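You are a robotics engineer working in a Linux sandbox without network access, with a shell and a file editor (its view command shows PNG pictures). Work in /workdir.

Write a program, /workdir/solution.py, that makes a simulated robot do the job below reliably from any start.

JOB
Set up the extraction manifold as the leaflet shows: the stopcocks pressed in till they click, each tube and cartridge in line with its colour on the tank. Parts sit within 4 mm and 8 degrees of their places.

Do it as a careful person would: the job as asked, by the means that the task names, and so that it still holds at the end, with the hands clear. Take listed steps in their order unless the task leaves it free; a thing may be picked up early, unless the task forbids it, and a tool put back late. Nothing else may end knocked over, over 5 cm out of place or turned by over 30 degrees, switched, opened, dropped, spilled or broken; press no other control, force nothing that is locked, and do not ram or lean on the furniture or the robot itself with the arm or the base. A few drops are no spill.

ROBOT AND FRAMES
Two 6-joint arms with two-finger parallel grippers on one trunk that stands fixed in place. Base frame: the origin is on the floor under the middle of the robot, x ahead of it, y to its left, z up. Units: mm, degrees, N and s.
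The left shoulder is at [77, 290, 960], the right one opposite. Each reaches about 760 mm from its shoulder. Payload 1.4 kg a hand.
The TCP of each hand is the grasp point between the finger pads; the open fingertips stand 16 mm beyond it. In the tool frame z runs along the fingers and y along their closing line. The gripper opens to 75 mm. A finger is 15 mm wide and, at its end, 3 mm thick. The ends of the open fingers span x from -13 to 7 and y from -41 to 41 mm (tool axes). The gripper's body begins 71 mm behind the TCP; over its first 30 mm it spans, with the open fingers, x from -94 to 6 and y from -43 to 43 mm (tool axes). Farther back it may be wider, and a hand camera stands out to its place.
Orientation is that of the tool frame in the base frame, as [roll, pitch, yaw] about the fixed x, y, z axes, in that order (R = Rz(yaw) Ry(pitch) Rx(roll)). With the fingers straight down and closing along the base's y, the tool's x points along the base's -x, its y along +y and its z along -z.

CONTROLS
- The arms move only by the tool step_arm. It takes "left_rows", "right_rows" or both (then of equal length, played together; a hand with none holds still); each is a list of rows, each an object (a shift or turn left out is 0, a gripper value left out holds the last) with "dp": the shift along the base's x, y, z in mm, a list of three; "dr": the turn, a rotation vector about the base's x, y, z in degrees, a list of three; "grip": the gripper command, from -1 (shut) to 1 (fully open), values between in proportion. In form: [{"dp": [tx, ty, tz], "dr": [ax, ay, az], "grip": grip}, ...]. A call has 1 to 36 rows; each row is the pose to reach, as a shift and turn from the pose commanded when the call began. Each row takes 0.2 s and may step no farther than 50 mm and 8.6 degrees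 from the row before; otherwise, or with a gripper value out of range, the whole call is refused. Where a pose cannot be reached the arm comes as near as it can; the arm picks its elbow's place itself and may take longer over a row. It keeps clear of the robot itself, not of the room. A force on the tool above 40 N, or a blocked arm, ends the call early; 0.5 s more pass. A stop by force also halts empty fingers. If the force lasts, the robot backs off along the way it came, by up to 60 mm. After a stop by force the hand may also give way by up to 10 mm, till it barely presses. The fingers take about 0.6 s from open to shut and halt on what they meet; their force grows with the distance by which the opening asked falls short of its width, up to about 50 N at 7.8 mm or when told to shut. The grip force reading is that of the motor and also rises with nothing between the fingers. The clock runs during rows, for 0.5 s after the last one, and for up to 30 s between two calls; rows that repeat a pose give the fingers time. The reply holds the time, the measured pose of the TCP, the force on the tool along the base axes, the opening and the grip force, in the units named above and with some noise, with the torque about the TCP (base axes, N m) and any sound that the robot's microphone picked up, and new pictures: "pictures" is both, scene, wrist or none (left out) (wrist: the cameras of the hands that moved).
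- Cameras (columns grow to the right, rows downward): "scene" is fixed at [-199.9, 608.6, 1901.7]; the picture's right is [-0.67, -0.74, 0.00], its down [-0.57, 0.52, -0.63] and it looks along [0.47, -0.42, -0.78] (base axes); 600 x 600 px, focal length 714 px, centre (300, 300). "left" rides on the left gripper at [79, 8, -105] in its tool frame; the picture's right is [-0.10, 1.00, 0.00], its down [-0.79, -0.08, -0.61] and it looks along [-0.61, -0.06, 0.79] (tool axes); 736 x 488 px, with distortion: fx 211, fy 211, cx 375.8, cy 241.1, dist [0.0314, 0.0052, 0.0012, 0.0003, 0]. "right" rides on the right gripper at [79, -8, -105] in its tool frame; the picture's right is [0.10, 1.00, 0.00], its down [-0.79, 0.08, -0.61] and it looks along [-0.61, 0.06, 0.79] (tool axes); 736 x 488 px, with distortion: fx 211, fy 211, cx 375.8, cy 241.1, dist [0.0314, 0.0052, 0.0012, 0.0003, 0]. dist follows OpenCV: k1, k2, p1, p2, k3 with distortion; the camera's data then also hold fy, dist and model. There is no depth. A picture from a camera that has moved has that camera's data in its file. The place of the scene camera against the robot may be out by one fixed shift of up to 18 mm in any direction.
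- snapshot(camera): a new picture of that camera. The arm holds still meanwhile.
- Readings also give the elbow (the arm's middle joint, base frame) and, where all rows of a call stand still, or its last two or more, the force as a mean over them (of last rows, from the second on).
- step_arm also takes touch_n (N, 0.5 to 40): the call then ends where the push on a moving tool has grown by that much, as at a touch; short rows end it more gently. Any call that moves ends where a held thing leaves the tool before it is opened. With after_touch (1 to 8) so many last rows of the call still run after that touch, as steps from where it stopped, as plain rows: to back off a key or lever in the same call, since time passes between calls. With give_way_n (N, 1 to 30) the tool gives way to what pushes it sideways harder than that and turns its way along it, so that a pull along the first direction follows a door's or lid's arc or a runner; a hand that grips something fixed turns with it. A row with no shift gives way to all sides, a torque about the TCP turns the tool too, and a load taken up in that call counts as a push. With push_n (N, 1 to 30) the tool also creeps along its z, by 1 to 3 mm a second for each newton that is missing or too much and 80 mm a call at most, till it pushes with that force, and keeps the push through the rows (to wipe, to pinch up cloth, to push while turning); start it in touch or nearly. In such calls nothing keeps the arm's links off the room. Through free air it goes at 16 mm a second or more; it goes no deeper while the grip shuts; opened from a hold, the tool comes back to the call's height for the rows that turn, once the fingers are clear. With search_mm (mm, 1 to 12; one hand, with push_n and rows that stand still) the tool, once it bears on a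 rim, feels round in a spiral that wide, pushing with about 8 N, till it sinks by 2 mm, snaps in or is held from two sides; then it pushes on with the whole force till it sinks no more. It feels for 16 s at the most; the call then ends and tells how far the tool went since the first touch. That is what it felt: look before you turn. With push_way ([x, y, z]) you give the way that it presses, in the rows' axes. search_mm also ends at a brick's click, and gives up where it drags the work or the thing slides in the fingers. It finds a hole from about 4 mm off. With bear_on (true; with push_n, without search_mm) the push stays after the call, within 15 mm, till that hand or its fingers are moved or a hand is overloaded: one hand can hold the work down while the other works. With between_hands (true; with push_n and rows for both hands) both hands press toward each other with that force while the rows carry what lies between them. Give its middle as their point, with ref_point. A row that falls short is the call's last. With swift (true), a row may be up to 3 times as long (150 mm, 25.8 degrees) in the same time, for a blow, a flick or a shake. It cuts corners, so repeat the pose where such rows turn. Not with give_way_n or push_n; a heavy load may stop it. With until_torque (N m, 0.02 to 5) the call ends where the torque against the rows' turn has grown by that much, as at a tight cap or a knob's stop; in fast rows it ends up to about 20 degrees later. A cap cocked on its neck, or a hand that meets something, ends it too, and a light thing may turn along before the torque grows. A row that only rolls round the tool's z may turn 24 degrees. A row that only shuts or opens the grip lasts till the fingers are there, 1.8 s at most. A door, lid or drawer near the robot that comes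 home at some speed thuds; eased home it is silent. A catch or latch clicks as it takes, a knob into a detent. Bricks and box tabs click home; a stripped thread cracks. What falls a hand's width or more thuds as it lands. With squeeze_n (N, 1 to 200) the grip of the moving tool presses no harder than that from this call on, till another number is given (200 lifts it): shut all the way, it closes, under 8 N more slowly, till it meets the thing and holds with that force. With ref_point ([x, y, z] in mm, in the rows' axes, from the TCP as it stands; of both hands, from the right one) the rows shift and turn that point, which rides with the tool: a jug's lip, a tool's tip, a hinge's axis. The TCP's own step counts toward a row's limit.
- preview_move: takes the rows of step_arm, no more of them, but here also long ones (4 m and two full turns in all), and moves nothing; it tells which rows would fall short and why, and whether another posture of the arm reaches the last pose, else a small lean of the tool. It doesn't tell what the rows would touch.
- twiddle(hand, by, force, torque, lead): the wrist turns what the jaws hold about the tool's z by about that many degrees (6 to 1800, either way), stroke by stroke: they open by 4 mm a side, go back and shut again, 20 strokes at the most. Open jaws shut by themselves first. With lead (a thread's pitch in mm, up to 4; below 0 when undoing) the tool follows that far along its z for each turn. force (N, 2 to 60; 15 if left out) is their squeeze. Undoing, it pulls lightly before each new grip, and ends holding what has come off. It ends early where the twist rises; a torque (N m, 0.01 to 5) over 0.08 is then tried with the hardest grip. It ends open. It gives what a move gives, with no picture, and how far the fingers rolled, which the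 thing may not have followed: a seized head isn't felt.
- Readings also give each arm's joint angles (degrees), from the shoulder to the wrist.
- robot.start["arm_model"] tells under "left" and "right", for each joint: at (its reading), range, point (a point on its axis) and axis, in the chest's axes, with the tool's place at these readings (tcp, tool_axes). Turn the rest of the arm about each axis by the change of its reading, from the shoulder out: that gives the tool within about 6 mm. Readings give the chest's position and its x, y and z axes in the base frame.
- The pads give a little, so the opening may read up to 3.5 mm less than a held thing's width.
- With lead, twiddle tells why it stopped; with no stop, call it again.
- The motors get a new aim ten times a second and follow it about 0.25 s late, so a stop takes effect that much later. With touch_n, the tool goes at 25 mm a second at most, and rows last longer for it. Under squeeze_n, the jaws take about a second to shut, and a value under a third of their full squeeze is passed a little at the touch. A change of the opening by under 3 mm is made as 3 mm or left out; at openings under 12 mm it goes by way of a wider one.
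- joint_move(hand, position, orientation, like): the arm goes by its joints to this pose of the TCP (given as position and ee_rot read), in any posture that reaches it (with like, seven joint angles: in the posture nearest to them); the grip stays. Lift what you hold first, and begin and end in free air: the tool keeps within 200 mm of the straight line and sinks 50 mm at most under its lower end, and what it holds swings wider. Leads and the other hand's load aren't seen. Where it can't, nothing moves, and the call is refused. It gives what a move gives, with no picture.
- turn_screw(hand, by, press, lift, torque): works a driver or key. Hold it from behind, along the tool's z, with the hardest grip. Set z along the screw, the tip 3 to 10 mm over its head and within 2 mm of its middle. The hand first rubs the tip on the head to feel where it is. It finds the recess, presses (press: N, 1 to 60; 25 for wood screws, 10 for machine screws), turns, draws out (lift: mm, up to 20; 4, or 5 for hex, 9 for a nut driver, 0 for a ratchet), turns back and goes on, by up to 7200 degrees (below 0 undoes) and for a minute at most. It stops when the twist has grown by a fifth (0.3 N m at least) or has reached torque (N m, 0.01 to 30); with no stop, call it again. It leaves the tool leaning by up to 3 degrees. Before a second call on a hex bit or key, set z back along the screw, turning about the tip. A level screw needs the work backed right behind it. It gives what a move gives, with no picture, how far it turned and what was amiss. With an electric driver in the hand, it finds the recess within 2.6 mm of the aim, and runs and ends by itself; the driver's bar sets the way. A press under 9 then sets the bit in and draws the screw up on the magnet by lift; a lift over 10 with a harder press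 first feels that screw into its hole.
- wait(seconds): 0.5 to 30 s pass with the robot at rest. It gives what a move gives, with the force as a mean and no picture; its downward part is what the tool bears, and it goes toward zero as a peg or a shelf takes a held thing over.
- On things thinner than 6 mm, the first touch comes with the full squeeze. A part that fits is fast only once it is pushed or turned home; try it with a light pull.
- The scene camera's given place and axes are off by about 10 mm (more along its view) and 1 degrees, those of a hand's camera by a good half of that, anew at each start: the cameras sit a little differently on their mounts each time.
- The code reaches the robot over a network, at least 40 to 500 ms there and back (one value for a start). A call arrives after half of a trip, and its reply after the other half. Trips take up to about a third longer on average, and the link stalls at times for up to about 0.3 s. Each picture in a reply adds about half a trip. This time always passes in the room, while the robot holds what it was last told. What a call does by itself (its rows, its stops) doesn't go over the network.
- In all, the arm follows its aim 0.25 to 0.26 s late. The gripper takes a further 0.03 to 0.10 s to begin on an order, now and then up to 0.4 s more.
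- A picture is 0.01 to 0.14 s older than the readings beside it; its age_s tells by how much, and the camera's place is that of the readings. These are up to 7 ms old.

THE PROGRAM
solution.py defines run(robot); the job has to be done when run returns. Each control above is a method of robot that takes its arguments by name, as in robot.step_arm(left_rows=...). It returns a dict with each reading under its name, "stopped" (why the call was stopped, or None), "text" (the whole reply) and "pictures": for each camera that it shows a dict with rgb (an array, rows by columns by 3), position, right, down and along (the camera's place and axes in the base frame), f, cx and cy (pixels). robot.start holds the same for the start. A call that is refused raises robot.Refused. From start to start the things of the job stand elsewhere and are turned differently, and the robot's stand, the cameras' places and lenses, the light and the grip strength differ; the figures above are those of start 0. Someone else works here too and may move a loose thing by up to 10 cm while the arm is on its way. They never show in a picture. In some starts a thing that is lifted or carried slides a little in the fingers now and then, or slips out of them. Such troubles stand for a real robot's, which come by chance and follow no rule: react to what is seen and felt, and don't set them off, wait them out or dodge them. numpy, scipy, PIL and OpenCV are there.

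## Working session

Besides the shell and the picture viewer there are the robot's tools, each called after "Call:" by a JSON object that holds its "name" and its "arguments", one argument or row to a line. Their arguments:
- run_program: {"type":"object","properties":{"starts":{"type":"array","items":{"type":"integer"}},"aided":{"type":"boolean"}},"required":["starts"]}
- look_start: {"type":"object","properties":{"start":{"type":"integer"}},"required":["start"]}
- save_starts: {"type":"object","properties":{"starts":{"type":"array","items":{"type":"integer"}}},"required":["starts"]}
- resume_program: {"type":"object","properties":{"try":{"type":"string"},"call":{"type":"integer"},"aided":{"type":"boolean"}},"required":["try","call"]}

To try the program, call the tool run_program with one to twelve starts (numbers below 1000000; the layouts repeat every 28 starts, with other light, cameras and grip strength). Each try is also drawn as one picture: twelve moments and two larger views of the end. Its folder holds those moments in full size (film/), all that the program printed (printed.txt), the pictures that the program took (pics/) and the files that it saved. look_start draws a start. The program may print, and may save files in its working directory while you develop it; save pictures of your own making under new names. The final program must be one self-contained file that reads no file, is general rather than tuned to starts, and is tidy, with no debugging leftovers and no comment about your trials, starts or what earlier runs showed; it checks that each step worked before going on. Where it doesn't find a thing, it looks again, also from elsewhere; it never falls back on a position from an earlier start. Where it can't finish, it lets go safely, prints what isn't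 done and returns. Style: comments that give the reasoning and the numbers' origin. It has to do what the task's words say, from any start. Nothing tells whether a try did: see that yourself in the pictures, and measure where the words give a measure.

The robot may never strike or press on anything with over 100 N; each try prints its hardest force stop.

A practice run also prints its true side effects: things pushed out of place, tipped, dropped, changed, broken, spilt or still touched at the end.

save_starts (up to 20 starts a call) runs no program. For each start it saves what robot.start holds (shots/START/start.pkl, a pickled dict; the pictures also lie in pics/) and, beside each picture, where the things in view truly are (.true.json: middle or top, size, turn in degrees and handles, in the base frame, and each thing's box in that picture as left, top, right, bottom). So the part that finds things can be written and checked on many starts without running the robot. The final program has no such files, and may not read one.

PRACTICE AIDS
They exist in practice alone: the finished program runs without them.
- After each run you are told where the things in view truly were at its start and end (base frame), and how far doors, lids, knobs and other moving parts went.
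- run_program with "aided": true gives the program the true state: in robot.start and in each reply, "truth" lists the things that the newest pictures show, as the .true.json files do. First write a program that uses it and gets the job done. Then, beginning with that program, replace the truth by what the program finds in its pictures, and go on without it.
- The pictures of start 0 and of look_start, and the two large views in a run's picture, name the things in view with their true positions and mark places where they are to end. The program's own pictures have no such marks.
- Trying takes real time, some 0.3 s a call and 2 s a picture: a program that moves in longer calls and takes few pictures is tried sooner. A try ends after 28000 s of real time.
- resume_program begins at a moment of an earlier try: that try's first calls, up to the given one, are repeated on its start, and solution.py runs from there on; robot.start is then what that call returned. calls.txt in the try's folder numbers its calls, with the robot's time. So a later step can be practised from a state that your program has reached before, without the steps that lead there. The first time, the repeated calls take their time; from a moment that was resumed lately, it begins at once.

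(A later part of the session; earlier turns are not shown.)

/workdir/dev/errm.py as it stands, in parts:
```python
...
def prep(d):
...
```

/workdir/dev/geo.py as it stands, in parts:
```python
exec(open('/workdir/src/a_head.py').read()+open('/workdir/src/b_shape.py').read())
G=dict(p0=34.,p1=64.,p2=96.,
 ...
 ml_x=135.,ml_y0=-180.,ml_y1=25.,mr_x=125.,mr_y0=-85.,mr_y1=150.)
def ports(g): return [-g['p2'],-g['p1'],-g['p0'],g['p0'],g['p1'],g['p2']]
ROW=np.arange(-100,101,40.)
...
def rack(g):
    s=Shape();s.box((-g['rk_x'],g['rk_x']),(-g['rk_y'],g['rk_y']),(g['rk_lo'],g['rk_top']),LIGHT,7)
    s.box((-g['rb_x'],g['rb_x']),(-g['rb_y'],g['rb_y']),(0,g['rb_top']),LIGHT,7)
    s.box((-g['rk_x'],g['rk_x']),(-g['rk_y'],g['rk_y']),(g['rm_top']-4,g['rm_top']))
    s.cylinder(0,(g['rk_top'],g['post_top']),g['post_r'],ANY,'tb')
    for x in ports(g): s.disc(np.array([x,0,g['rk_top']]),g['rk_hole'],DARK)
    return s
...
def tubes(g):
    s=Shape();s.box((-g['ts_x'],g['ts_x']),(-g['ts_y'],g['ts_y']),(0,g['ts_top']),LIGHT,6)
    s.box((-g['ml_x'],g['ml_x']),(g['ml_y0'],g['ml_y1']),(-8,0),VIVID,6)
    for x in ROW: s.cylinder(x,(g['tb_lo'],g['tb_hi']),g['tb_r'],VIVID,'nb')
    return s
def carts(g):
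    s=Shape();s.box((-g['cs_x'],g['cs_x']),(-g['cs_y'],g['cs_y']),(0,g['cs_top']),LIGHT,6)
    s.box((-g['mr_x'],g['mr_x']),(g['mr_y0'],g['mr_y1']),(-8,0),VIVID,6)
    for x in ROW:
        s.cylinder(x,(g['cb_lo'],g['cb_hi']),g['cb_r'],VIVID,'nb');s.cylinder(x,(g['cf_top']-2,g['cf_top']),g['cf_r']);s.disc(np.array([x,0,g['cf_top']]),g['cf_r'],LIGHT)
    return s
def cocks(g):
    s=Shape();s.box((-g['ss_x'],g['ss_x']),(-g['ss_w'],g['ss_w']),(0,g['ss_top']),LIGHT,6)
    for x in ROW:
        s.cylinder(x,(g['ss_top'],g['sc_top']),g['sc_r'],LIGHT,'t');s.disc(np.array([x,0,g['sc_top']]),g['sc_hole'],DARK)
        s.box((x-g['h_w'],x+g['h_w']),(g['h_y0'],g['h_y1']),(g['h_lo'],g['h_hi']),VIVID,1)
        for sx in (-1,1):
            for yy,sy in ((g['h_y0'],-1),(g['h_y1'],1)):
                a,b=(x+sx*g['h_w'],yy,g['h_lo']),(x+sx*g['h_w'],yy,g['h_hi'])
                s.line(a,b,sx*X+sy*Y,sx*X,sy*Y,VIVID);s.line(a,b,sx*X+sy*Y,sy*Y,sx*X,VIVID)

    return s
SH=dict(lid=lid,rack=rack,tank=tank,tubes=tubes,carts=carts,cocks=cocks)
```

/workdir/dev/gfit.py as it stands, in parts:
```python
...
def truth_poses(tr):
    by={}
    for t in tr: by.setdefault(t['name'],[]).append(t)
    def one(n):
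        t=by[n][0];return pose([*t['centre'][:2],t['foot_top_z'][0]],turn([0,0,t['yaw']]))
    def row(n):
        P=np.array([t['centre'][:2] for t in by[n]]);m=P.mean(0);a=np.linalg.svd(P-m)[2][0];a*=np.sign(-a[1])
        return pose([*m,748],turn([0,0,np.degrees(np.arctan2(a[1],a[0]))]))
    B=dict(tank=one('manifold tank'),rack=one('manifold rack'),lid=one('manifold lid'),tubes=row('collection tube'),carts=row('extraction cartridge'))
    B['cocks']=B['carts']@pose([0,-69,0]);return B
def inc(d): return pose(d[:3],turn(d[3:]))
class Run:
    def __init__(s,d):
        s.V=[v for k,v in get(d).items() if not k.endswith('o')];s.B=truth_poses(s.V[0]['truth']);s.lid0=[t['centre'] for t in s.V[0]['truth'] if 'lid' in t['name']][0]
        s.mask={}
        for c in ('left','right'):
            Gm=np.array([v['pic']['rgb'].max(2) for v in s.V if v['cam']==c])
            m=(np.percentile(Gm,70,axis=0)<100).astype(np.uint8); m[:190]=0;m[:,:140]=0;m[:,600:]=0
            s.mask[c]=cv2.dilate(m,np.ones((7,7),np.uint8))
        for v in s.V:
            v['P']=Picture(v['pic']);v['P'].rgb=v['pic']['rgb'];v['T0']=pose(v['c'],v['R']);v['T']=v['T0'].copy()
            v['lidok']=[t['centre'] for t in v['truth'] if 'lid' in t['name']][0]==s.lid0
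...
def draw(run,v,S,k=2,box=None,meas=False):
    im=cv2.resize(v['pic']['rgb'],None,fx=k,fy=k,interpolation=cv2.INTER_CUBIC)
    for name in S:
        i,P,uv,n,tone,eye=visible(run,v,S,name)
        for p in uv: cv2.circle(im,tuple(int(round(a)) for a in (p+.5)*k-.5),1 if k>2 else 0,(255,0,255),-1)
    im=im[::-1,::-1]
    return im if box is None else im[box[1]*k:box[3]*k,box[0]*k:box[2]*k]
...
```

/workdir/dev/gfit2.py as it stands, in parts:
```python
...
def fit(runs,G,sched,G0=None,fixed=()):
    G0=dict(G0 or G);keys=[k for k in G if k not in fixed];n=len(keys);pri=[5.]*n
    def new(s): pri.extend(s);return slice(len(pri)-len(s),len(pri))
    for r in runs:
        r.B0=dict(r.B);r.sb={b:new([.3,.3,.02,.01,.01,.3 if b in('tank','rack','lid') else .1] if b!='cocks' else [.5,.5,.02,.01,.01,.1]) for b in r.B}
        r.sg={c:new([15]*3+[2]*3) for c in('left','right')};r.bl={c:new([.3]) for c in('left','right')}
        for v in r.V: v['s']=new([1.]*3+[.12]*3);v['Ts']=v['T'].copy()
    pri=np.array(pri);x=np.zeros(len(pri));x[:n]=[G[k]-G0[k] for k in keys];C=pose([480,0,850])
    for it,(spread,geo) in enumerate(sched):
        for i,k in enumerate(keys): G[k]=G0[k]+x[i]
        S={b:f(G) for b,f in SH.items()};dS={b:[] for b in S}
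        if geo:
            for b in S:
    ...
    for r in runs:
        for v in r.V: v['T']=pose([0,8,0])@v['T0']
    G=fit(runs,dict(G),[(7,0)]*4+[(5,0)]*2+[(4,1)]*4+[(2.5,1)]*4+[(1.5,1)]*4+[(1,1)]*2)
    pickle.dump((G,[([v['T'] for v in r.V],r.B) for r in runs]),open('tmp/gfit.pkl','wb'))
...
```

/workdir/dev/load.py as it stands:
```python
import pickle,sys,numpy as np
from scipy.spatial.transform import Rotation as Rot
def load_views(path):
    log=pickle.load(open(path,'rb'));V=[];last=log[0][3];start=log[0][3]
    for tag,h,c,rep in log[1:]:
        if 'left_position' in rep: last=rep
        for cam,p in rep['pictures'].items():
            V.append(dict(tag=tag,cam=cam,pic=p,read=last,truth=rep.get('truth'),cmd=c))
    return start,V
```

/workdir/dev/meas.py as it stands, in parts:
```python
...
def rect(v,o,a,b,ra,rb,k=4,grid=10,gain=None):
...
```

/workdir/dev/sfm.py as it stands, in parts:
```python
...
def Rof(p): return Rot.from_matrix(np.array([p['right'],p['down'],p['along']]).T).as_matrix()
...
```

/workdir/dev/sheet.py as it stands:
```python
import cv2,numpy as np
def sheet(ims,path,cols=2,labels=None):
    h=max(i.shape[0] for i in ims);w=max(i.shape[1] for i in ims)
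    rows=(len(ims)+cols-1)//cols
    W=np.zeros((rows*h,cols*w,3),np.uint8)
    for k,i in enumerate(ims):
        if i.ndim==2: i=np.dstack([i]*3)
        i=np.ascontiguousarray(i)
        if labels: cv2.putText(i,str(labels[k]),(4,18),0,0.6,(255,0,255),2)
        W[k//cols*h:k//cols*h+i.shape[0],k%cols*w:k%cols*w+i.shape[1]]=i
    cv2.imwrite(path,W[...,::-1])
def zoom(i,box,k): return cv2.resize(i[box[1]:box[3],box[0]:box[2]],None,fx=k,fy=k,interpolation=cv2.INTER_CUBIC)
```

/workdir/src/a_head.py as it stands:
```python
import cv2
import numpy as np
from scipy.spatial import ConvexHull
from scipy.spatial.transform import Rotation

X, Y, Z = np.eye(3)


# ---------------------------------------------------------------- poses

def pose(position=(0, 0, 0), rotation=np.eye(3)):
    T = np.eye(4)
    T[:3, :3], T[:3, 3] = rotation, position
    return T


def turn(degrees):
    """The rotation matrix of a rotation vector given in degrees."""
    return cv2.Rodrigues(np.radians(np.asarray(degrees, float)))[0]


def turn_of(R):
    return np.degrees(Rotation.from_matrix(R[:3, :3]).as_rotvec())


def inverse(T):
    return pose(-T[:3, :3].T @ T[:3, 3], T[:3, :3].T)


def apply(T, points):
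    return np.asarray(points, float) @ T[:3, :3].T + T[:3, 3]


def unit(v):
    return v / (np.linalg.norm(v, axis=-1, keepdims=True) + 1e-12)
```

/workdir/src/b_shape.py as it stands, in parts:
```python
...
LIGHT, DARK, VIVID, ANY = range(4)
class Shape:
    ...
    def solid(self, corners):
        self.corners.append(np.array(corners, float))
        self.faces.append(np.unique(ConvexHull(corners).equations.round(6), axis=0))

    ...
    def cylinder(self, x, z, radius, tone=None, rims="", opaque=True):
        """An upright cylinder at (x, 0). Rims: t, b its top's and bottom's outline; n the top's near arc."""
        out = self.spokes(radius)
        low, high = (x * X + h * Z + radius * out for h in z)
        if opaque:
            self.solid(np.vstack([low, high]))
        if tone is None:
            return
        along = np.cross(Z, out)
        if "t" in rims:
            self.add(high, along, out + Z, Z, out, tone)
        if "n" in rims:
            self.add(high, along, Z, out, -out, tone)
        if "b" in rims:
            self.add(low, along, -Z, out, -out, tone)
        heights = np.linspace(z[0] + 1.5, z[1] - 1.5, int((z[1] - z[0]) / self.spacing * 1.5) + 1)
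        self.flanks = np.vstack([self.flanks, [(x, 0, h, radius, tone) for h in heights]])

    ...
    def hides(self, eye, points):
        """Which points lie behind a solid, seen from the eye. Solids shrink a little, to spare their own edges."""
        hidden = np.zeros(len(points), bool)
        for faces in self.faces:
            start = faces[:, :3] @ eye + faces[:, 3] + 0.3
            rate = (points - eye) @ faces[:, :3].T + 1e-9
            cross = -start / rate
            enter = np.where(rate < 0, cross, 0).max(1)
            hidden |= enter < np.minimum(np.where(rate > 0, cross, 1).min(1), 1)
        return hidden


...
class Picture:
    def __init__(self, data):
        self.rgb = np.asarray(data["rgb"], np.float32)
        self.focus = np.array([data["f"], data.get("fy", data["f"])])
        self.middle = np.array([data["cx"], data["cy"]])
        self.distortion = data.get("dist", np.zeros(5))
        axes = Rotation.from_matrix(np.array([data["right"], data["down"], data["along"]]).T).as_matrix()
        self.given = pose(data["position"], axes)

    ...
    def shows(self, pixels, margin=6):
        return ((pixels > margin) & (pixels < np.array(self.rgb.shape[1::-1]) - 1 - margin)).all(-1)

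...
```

View /workdir/tmp/s0.png

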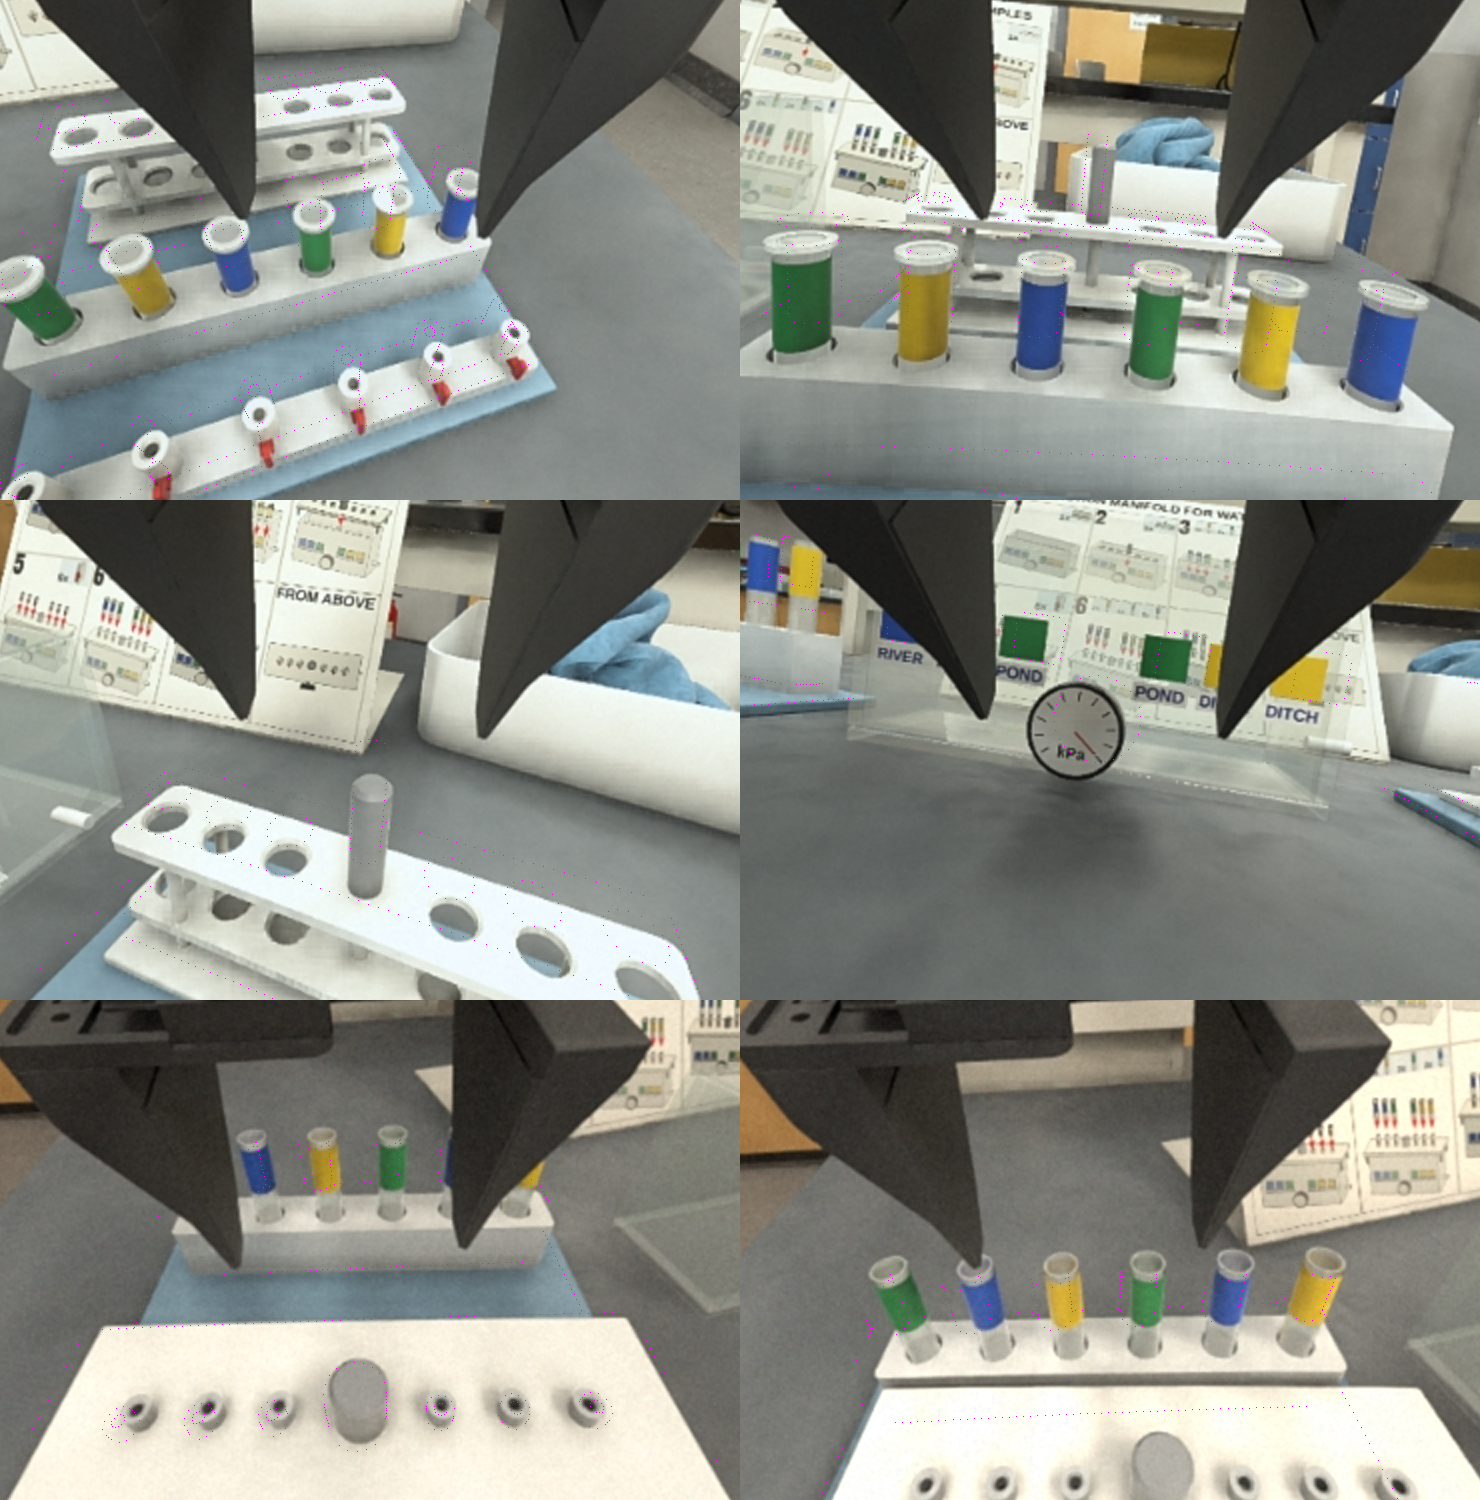

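```bash
cd /workdir; python3 - <<'EOF'
import re
s=open('src/b_shape.py').read()
s=s.replace("""        self.rgb = np.asarray(data["rgb"], np.float32)
""","""        self.rgb = np.asarray(data["rgb"], np.float32)
        self.size = np.array(self.rgb.shape[1::-1])
""").replace("np.array(self.rgb.shape[1::-1]) - 1 - margin","self.size - 1 - margin")
s=s.replace("""        for faces in self.faces:
            start = faces[:, :3] @ eye + faces[:, 3] + 0.3
            rate = (points - eye) @ faces[:, :3].T + 1e-9
            cross = -start / rate
            enter = np.where(rate < 0, cross, 0).max(1)
            hidden |= enter < np.minimum(np.where(rate > 0, cross, 1).min(1), 1)
""","""        rays = (points - eye).T
        for faces in self.faces:
            rate = faces[:, :3] @ rays + 1e-9
            cross = -(faces[:, :3] @ eye + faces[:, 3] + 0.3)[:, None] / rate
            hidden |= np.where(rate < 0, cross, 0).max(0) < np.where(rate > 0, cross, 1).min(0).clip(max=1)
""")
s=s.replace("""            self.solid(np.vstack([low, high]))""","""            self.solid([(x + radius * np.cos(a), radius * np.sin(a), h) for a in np.arange(12) * np.pi / 6 for h in z])""")
open('src/b_shape.py','w').write(s)
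s=open('dev/geo.py').read()
s=s.replace("def ports(g)","G.update(p2=94,lid_x=133.5,lid_y=45.5,lid_lo=28,lid_top=37,knob_top=62,port_r=6,port_top=45,lab_lo=52,lab_hi=73,g_z=26,tk_y=-36,tb_lo=63,ts_y=17,ts_top=44,sc_top=33,h_lo=13,h_hi=23,rk_top=62,rk_lo=58,rk_hole=9,rk_x=107)\ndef ports(g)")
open('dev/geo.py','w').write(s)
s=open('dev/gfit.py').read()
s=s.replace("B['cocks']=","B['tank']=B['tank']@pose([-8,0,0]);B['cocks']=").replace("v['P'].rgb=v['pic']['rgb'];","v['P'].rgb=None;")
open('dev/gfit.py','w').write(s)
s=open('dev/gfit2.py').read()
s=s.replace("new([.3,.3,.02,.01,.01,.3 if","new([.3+3*(b=='tank'),.3,.02,.01,.01,.3 if")
s=s.replace("v['T']=pose([0,8,0])@v['T0']","v['T']=pose([0,8,1])@pose([480,0,850],turn([0,-1,0]))@pose([-480,0,-850])@v['T0']")
s=s.replace("[(7,0)]*4+[(5,0)]*2","[(12,0)]*4+[(8,0)]*3+[(5,0)]*3")
open('dev/gfit2.py','w').write(s)
EOF
time python3 dev/gfit2.py 2>&1 | sed 's/np.float64//g'
```

```text
3 12 {'lid': ((0.47), (0.71)), 'rack': ((4.61), (0.14)), 'tank': ((0.43), (0.84)), 'tubes': ((0.85), (0.53)), 'carts': ((9.0), (0.07)), 'cocks': ((4.05), (0.16))}
7 5 {'lid': ((0.31), (0.8)), 'rack': ((1.99), (0.3)), 'tank': ((0.37), (0.87)), 'tubes': ((0.62), (0.59)), 'carts': ((4.05), (0.25)), 'cocks': ((2.04), (0.3))}
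11 4 {'lid': ((0.24), (0.81)), 'rack': ((1.36), (0.42)), 'tank': ((0.27), (0.93)), 'tubes': ((0.37), (0.64)), 'carts': ((3.06), (0.36)), 'cocks': ((1.24), (0.44))}
15 2.5 {'lid': ((0.2), (0.84)), 'rack': ((0.67), (0.58)), 'tank': ((0.24), (0.94)), 'tubes': ((0.26), (0.75)), 'carts': ((2.24), (0.41)), 'cocks': ((0.57), (0.63))}
19 1.5 {'lid': ((0.18), (0.87)), 'rack': ((0.34), (0.73)), 'tank': ((0.23), (0.94)), 'tubes': ((0.23), (0.75)), 'carts': ((1.62), (0.44)), 'cocks': ((0.34), (0.71))}
23 1 {'lid': ((0.18), (0.87)), 'rack': ((0.27), (0.77)), 'tank': ((0.21), (0.94)), 'tubes': ((0.22), (0.75)), 'carts': ((1.43), (0.45)), 'cocks': ((0.32), (0.72))}
p0=34.00(0.02) p1=64.00(0.02) p2=93.98(0.03) lid_x=133.20(0.05) lid_y=45.39(0.02) lid_lo=27.08(0.06) lid_top=35.77(0.07) knob_r=11.84(0.02) knob_top=61.04(0.12) port_r=5.98(0.02) port_top=44.31(0.07) port_hole=2.56(0.02) leg_x=126.00(5.00) leg_y=30.00(5.00) leg_r=3.00(5.00) rk_x=106.94(0.07) rk_y=19.64(0.06) rk_top=59.38(0.12) rk_lo=60.01(0.06) rk_hole=8.86(5.00) post_r=6.90(0.01) post_top=106.01(0.10) rb_x=108.20(0.07) rb_y=30.67(0.06) rb_top=3.56(0.14) rm_top=26.00(5.00) tk_y=-30.50(0.24) lab_w=11.39(0.01) lab_lo=51.13(0.05) lab_hi=71.91(0.05) g_y=-55.84(0.24) g_z=25.73(0.05) g_r=18.34(0.02) g_r2=20.00(5.00) tk_x=120.00(5.00) tk_top=125.00(5.00) tb_r=8.12(0.01) tb_lo=62.32(0.05) tb_hi=94.42(0.05) ts_x=120.29(0.05) ts_y=17.51(0.04) ts_top=37.87(0.08) cb_r=7.90(0.01) cb_lo=35.98(0.05) cb_hi=66.21(0.05) cf_r=9.82(0.02) cf_top=72.03(0.05) cf_hole=6.00(5.00) cs_x=118.19(0.06) cs_y=15.97(0.03) cs_top=33.10(0.07) ss_y=-68.50(5.00) ss_x=116.14(0.05) ss_w=11.04(0.02) ss_top=9.22(0.05) sc_r=6.20(0.01) sc_top=32.47(0.05) sc_hole=2.43(0.01) h_lo=10.51(0.06) h_hi=23.41(0.07) h_y0=-13.80(0.03) h_y1=-7.82(0.06) h_w=1.37(0.02) ml_x=137.67(0.04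) ml_y0=-178.58(0.07) ml_y1=27.09(0.12) mr_x=122.46(0.03) mr_y0=-84.17(0.05) mr_y1=150.84(0.15)
{'left': (array([3.94, 3.2 , 1.61, 0.05, 0.05, 1.42]), array([0.23])), 'right': (array([3.89, 3.64, 1.37, 0.05, 0.02, 1.38]), array([0.15]))} {'tank': array([-3.05,  0.01, -0.08]), 'rack': array([-0.08, -0.53, -0.08]), 'lid': array([ 0.14, -0.17,  0.38]), 'tubes': array([ 0.23, -0.02, -0.15]), 'carts': array([-0.13, -0.49, -0.07]), 'cocks': array([-0.24,  3.5 , -0.05])}
{'left': (array([10.12,  0.46, -1.37,  0.03, -0.09,  1.03]), array([0.19])), 'right': (array([ 9.92, -0.6 , -1.35,  0.01,  0.02,  0.97]), array([0.14]))} {'tank': array([-2.31,  0.03,  0.12]), 'rack': array([ 0.88, -1.88, -0.66]), 'lid': array([ 0.1 , -0.48, -0.54]), 'tubes': array([ 0.04, -0.29, -0.19]), 'carts': array([-0.7 ,  2.1 , -0.17]), 'cocks': array([-0.93,  1.39, -0.23])}
real	3m2.475s
user	3m1.937s
sys	0m0.676s
```

View /workdir/tmp/s0.png

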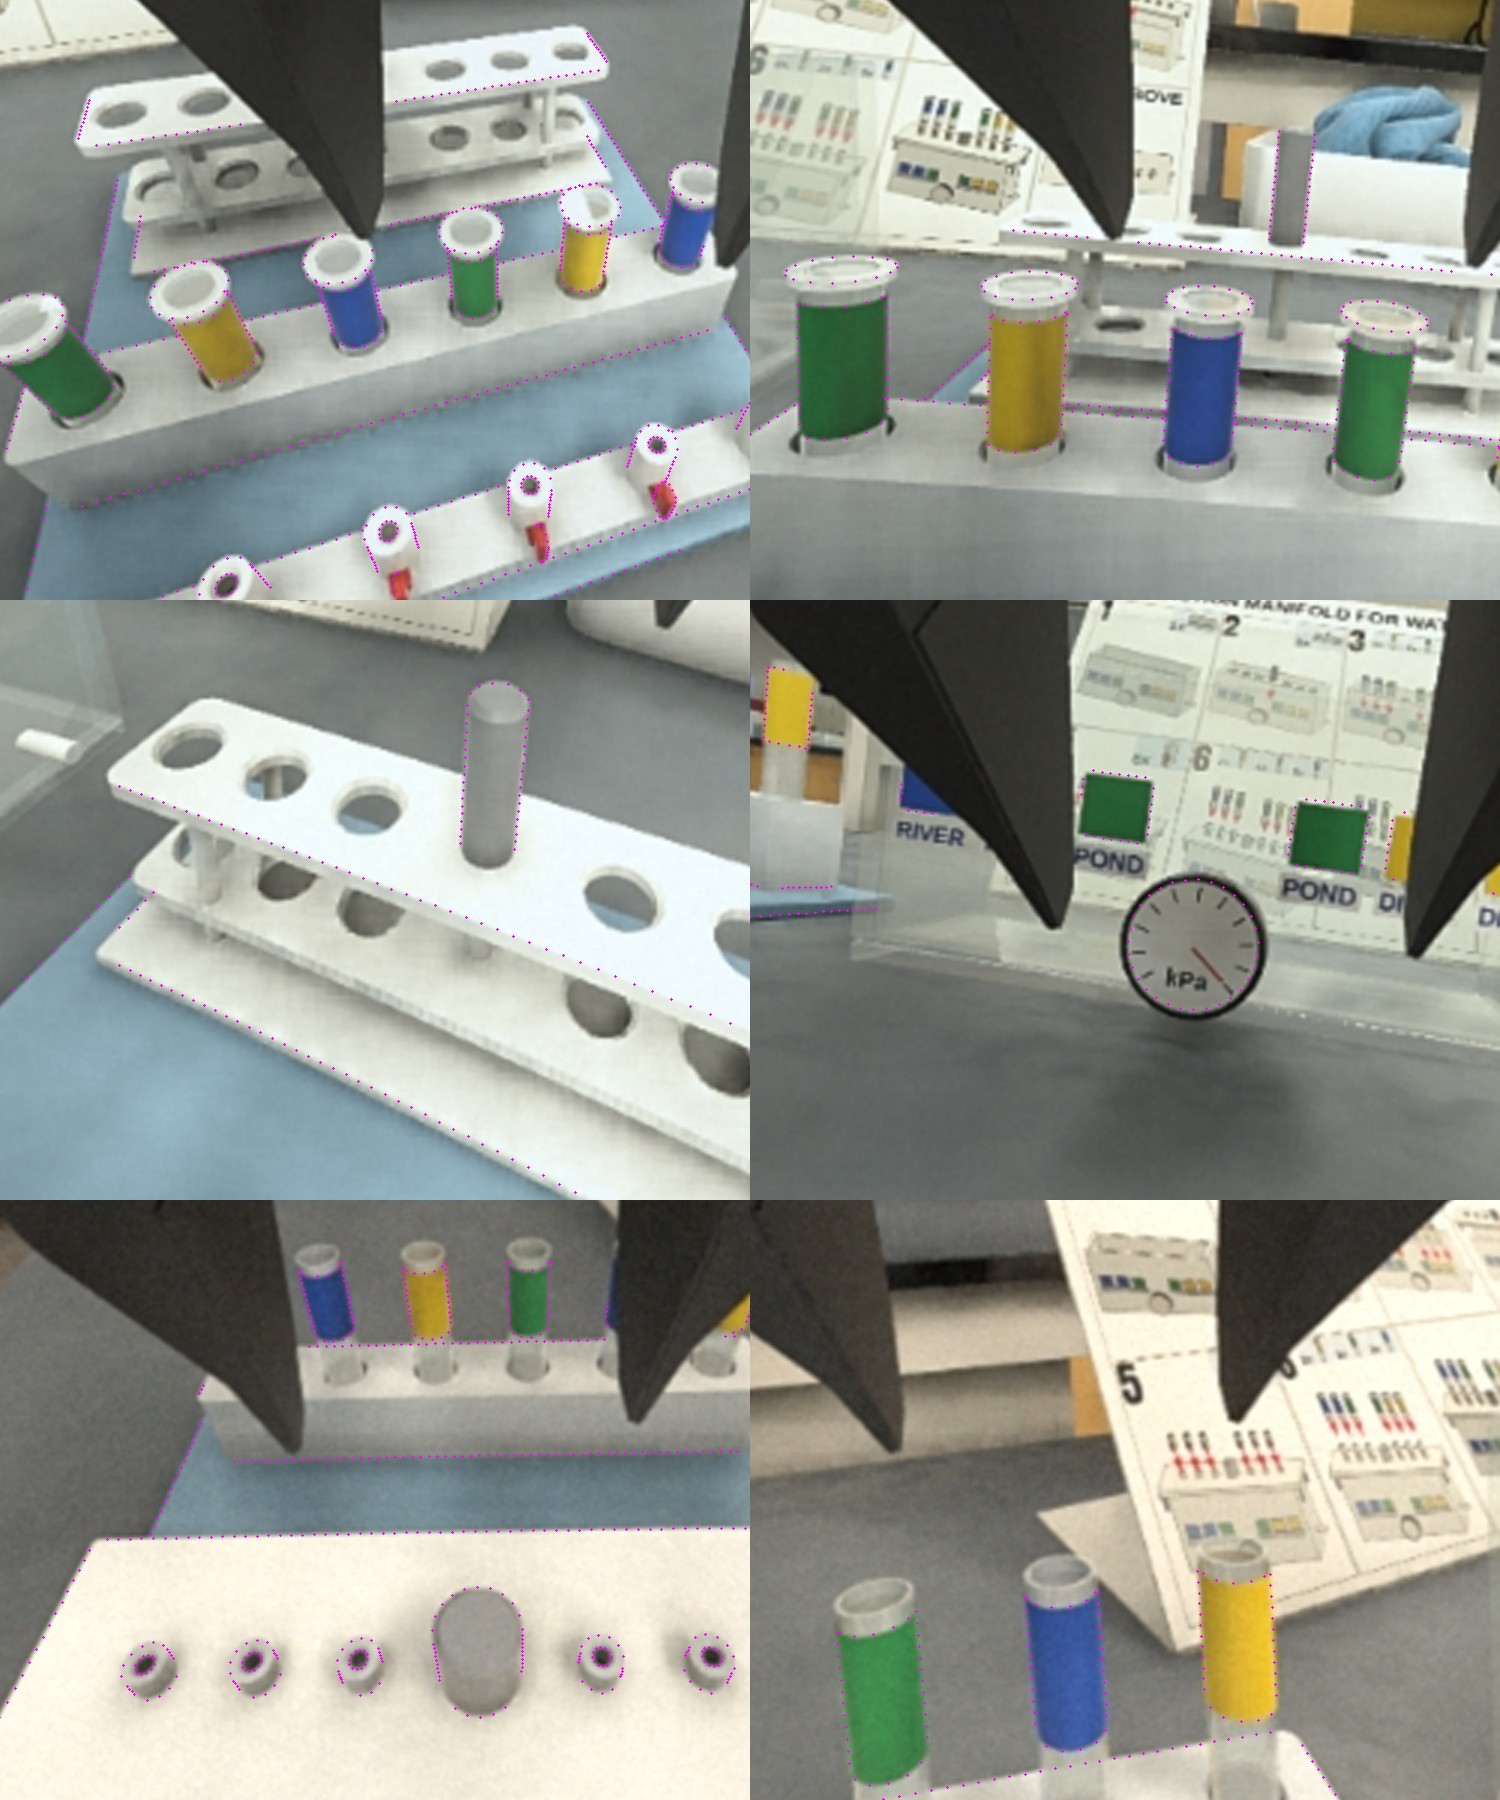

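```bash
cd /workdir; python3 - <<'EOF'
s=open('dev/geo.py').read()
s=s.replace("(g['rk_lo'],g['rk_top'])","(g['rk_top']-g['rk_th'],g['rk_top'])").replace("G.update(p2=94,","G.update(rk_th=4,mt=0.,mb=-8.,sb=0.,p2=94,").replace("(-8,0),VIVID","(g['mb'],g['mt']),VIVID")
s=s.replace("(0,g['ts_top'])","(g['sb'],g['ts_top'])").replace("(0,g['cs_top'])","(g['sb'],g['cs_top'])").replace("(0,g['ss_top'])","(g['sb'],g['ss_top'])").replace("(0,g['rb_top'])","(g['sb'],g['rb_top'])")
open('dev/geo.py','w').write(s)
EOF
cat > dev/gfit3.py <<'EOF'
from gfit2 import *
def restore(path='tmp/gfit.pkl'):
    runs=[Run('runs/004_start0'),Run('runs/004_start6')]
    G1,st=pickle.load(open(path,'rb'))
    for r,(Ts,B) in zip(runs,st):
        r.Bfit=B
        for v,T in zip(r.V,Ts): v['T']=T
    return runs,{**G,**G1}
if __name__=='__main__':
    runs,G=restore()
    for r in runs:
        # back to the bundle-adjusted poses, moved as a whole
        A=np.array([v['T0'][:3,3] for v in r.V]);Bp=np.array([v['T'][:3,3] for v in r.V])
        R=Rotation.from_matrix([v['T'][:3,:3]@v['T0'][:3,:3].T for v in r.V]).mean().as_matrix()
        D=pose(np.median(Bp-A@R.T,0)+[0,0,3],R)
        for v in r.V: v['T']=D@v['T0']
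        r.B['tank']=r.B['tank']@pose([-2,0,0])
    for k in 'lid_lo lid_top knob_top port_top rk_top post_top lab_lo lab_hi g_z tb_lo tb_hi ts_top cb_lo cb_hi cf_top cs_top ss_top sc_top h_lo h_hi'.split(): G[k]+=3
    G.update(cf_top=75,sc_top=36,rk_top=64)
    G=fit(runs,G,[(6,0)]*3+[(3,1)]*3+[(1.5,1)]*4+[(1,1)]*2,fixed=('cf_top','sc_top','p0','p1','p2'))
    pickle.dump((G,[([v['T'] for v in r.V],r.B) for r in runs]),open('tmp/gfit3.pkl','wb'))
    S={n:f(G) for n,f in SH.items()};r=runs[1];P={v['tag']:v for v in r.V}
    sheet([draw(r,P[t],S,3,b) for t,b in (('r3',(180,180,430,380)),('r12',(200,260,450,460)))],'tmp/s0.png',2)
EOF
time python3 dev/gfit3.py 2>&1 | sed 's/np.float64//g; s/([0-9.]*) / /g'
```

```text
3 3 {'lid': ((0.24), (0.83)), 'rack': ((1.11), (0.46)), 'tank': ((0.26), (0.94)), 'tubes': ((0.51), (0.69)), 'carts': ((0.63), (0.6)), 'cocks': ((0.52), (0.65))}
7 1.5 {'lid': ((0.19), (0.87)), 'rack': ((0.33), (0.78)), 'tank': ((0.23), (0.95)), 'tubes': ((0.2), (0.75)), 'carts': ((0.3), (0.7)), 'cocks': ((0.29), (0.74))}
11 1 {'lid': ((0.18), (0.87)), 'rack': ((0.29), (0.79)), 'tank': ((0.22), (0.94)), 'tubes': ((0.2), (0.75)), 'carts': ((0.27), (0.7)), 'cocks': ((0.27), (0.75))}
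lid_x=133.30 lid_y=45.40 lid_lo=29.46 lid_top=37.97 knob_r=11.86 knob_top=63.47 port_r=5.99 port_top=46.65 port_hole=2.58 leg_x=126.00 leg_y=30.00 leg_r=3.00 rk_x=107.85 rk_y=21.04 rk_top=61.86 rk_lo=60.01 rk_hole=8.63 post_r=6.92 post_top=108.53 rb_x=108.13 rb_y=30.11 rb_top=6.38 rm_top=26.00 tk_y=-29.95 lab_w=11.42 lab_lo=53.57 lab_hi=74.45 g_y=-55.37 g_z=28.27 g_r=18.32 g_r2=20.00 tk_x=120.00 tk_top=125.00 tb_r=8.12 tb_lo=64.30 tb_hi=96.47 ts_x=120.26 ts_y=17.33 ts_top=39.90 cb_r=7.92 cb_lo=39.21 cb_hi=69.46 cf_r=9.82 cf_hole=6.00 cs_x=118.16 cs_y=16.00 cs_top=36.08 ss_y=-68.50 ss_x=116.05 ss_w=10.98 ss_top=12.58 sc_r=6.19 sc_hole=2.43 h_lo=13.89 h_hi=26.90 h_y0=-13.79 h_y1=-8.11 h_w=1.37 ml_x=138.89 ml_y0=-179.31 ml_y1=28.84 mr_x=123.92 mr_y0=-84.68 mr_y1=153.34 rk_th=2.91 mt=-0.02 mb=-5.73 sb=1.43(0.05)
{'left': (array([ 0.26, -0.12, -0.42, -0.08,  0.09,  0.01]), array([0.25])), 'right': (array([ 0.13,  0.34, -0.63, -0.09,  0.13, -0.02]), array([0.19]))} {'tank': array([-1.04, -0.43, -0.03]), 'rack': array([-0.12, -0.32, -0.04]), 'lid': array([ 0.09, -0.14,  0.38]), 'tubes': array([ 0.17,  0.16, -0.15]), 'carts': array([-0.08, -0.46, -0.08]), 'cocks': array([-0.2 ,  3.44, -0.06])}
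{'left': (array([ 1.27,  0.58, -0.48, -0.04,  0.08,  0.19]), array([0.23])), 'right': (array([ 1.53, -0.5 , -0.28, -0.08,  0.16,  0.13]), array([0.17]))} {'tank': array([-0.68,  0.43,  0.33]), 'rack': array([ 0.62, -0.18, -0.55]), 'lid': array([ 0.23, -0.44, -0.36]), 'tubes': array([-0.23, -0.08, -0.02]), 'carts': array([-0.44, -0.85, -0.08]), 'cocks': array([-0.61,  3.09, -0.09])}
real	1m35.871s
user	1m35.005s
sys	0m0.562s
```

View /workdir/tmp/s0.png

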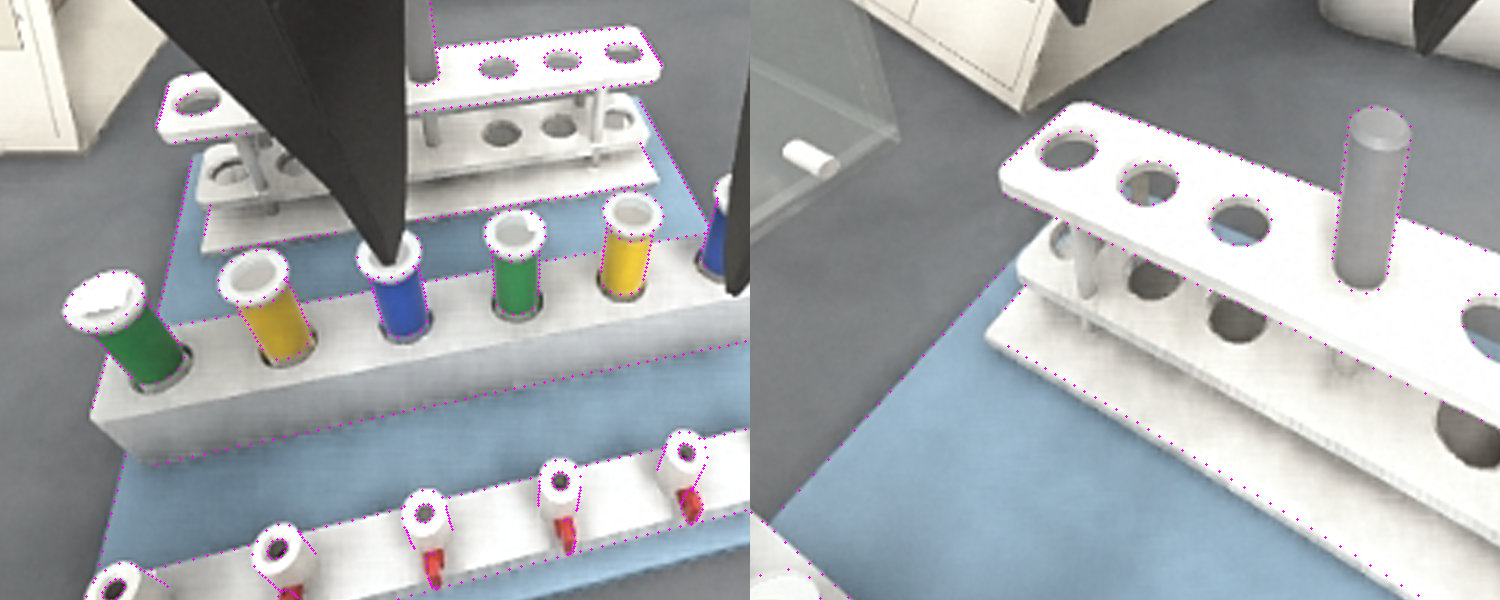

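```bash
cd /workdir; cat > dev/errm3.py <<'EOF'
from errm import *
G1,st=pickle.load(open('tmp/gfit3.pkl','rb'))
def skew(a): return np.array([[0,-a[2],a[1]],[a[2],0,-a[0]],[-a[1],a[0],0]])
mounts={}
for d,(Ts,B) in zip(['runs/004_start0','runs/004_start6'],st):
    s,V,K,mount,X=prep(d)
    V=[v for v in V if not v['tag'].endswith('o')]
    for h in ('left','right'):
      for mode in ('c','cb','cbm'):
        A=[];b=[];tg=[]
        for v,T in zip(V,Ts):
            if v['cam']!=h: continue
            c=v['pic']['position'];Rc=Rof(v['pic']);k=np.pi/180
            Jq=np.vstack([np.cross(v['A'],c-v['P']).T*k,v['A'].T])
            Jm=np.block([[np.zeros((3,3)),v['tool'][1]],[v['tool'][1],np.zeros((3,3))]])
            g=np.block([[np.eye(3),-skew(c-v['P'][0])[:,:2]*k],[np.zeros((3,3)),np.eye(3)[:,:2]]])
            A.append(np.hstack([Jq,Jm,Jq*v['tau'],g*('b' in mode),Jq*np.tanh(v['mv'])*('m' in mode)]));b.append(np.r_[T[:3,3]-c,np.degrees(Rot.from_matrix(T[:3,:3]@Rc.T).as_rotvec())])
        A=np.array(A);b=np.array(b);W=np.array([1,1,1,8,8,8.])/0.4;w=np.ones(len(A))
        pr=1/np.r_[[2]*6,[.7]*3,[4]*3,[1]*6,[10]*3,[1]*2,[.2]*6];n=len(pr)
        for it in range(30):
            x=np.linalg.lstsq(np.vstack([(A*W[None,:,None]*w[:,None,None]).reshape(-1,n),np.diag(pr)]),np.r_[(b*W*w[:,None]).ravel(),np.zeros(n)],rcond=None)[0]
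            r=b-A@x;e=np.linalg.norm(r*W,axis=1);w=1/np.sqrt(1+(e/3)**2)
        print(d[-1],h,mode,'rms',r[e<12].std(0),(e<12).sum(),len(e))
        print('   off',x[:6],'mount',x[6:12],'comp',x[13:17],'base',x[18:23],'mv',x[23:] if 'm' in mode else '')
EOF
python3 dev/errm3.py
python3 -c "
import sys;sys.path.insert(0,'dev')
from gfit3 import *
from meas import rect
runs,G=restore('tmp/gfit3.pkl')
ims=[]
for r,tags in zip(runs,(('r24','r26','r25'),('l55','r17','l58'))):
  P={v['tag']:v for v in r.V};B=r.Bfit['tank']
  for t in tags:
    v=P[t];v['R'],v['c']=v['T'][:3,:3],v['T'][:3,3]
    if t in('r25','l58'): ims.append(rect(v,apply(B,[0,-29,0]),B[:3,0],Z,(-150,150),(-10,140),2.5,gain=(60,220)))
    else: ims.append(rect(v,B[:3,3]+125*Z,B[:3,0],B[:3,1],(-150,150),(-60,90),2.5,gain=(60,220)))
sheet(ims,'tmp/s0.png',2)
"
```

```text
0 left c rms [0.87 1.3  0.58 0.25 0.1  0.1 ] 28 33
   off [ 0.26 -1.46  0.96 -1.3   0.92  1.25] mount [-0.11 -0.97  0.09 -0.81 -3.76 -6.51] comp [0.06 0.02 0.34 1.46] base [-0. -0. -0. -0. -0.] mv 
0 left cb rms [0.43 0.59 0.36 0.05 0.07 0.09] 33 33
   off [ 0.32  0.57 -0.03 -1.37  0.73  1.37] mount [-0.16 -0.71  0.05 -1.47 -3.35 -6.91] comp [0.03 0.04 0.27 1.29] base [-3.72  1.28  0.17 -0.03 -1.  ] mv 
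0 left cbm rms [0.38 0.52 0.38 0.04 0.06 0.08] 33 33
   off [ 0.33  0.51  0.02 -1.3   0.74  1.37] mount [-0.16 -0.72  0.05 -1.66 -3.33 -6.99] comp [0.04 0.01 0.25 1.25] base [-3.98  1.3  -0.17 -0.04 -1.  ] mv [-0.05 -0.04 -0.03 -0.04 -0.04 -0.02]
0 right c rms [0.8  1.95 1.11 0.16 0.07 0.12] 23 32
   off [-0.14  1.82 -2.25  2.79  1.07 -1.89] mount [-0.92 -0.35 -0.25 -0.26  0.26  5.16] comp [-0.01  0.09  0.31  0.39] base [-0. -0. -0. -0. -0.] mv 
0 right cb rms [0.78 0.73 0.53 0.05 0.11 0.1 ] 32 32
   off [ 0.24  0.64 -0.17  2.55  0.8  -1.52] mount [-0.65 -0.3  -0.14  2.11 -0.88  4.03] comp [0.02 0.01 0.34 0.77] base [ 9.39  1.9  -1.12 -0.06 -0.68] mv 
0 right cbm rms [0.75 0.58 0.44 0.05 0.11 0.08] 32 32
   off [ 0.21  0.65 -0.3   2.59  0.77 -1.52] mount [-0.64 -0.34 -0.13  1.93 -1.    3.85] comp [0.02 0.02 0.33 0.66] base [ 9.13  1.97 -1.17 -0.08 -0.63] mv [-0.07 -0.03 -0.   -0.02 -0.05 -0.03]
6 left c rms [0.67 1.05 0.85 0.25 0.11 0.09] 29 33
   off [-0.11  0.53 -0.97  1.12  0.53  1.05] mount [ 0.37 -0.75  0.18 -7.23 -5.27 -0.57] comp [0.  0.1 0.5 1.6] base [-0. -0. -0. -0. -0.] mv 
6 left cb rms [0.37 0.67 0.38 0.05 0.08 0.1 ] 33 33
   off [ 0.24  0.52 -0.09  1.05  0.31  1.4 ] mount [ 0.11 -0.48  0.1  -6.18 -4.59 -0.96] comp [0.03 0.05 0.4  1.26] base [ 4.24  1.71 -1.79 -0.03 -1.04] mv 
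6 left cbm rms [0.33 0.6  0.37 0.05 0.07 0.09] 33 33
   off [ 0.25  0.45 -0.01  1.11  0.32  1.4 ] mount [ 0.11 -0.48  0.1  -6.38 -4.51 -1.15] comp [0.04 0.03 0.36 1.21] base [ 4.09  1.63 -2.14 -0.04 -1.05] mv [-0.06 -0.04 -0.01 -0.01 -0.04 -0.02]
6 right c rms [0.71 1.27 1.22 0.19 0.09 0.15] 15 32
   off [-1.01  2.17 -2.96  3.36 -0.29 -0.35] mount [-1.13  0.22 -0.17 -3.58  2.15 -3.39] comp [-0.02  0.18  0.39  0.13] base [-0. -0. -0. -0. -0.] mv 
6 right cb rms [0.53 0.64 0.47 0.05 0.1  0.11] 32 32
   off [-0.11  0.31  0.08  3.43 -0.75  0.61] mount [-0.43  0.13 -0.17 -0.39  3.75 -4.77] comp [0.03 0.01 0.37 0.67] base [15.78 -3.15 -2.57 -0.11 -0.81] mv 
6 right cbm rms [0.49 0.61 0.39 0.05 0.1  0.09] 32 32
   off [-0.13  0.33 -0.07  3.49 -0.76  0.6 ] mount [-0.44  0.07 -0.17 -0.5   3.66 -4.94] comp [0.03 0.02 0.35 0.58] base [15.53 -3.09 -2.63 -0.13 -0.76] mv [-0.05 -0.02  0.01  0.   -0.05 -0.02]
```

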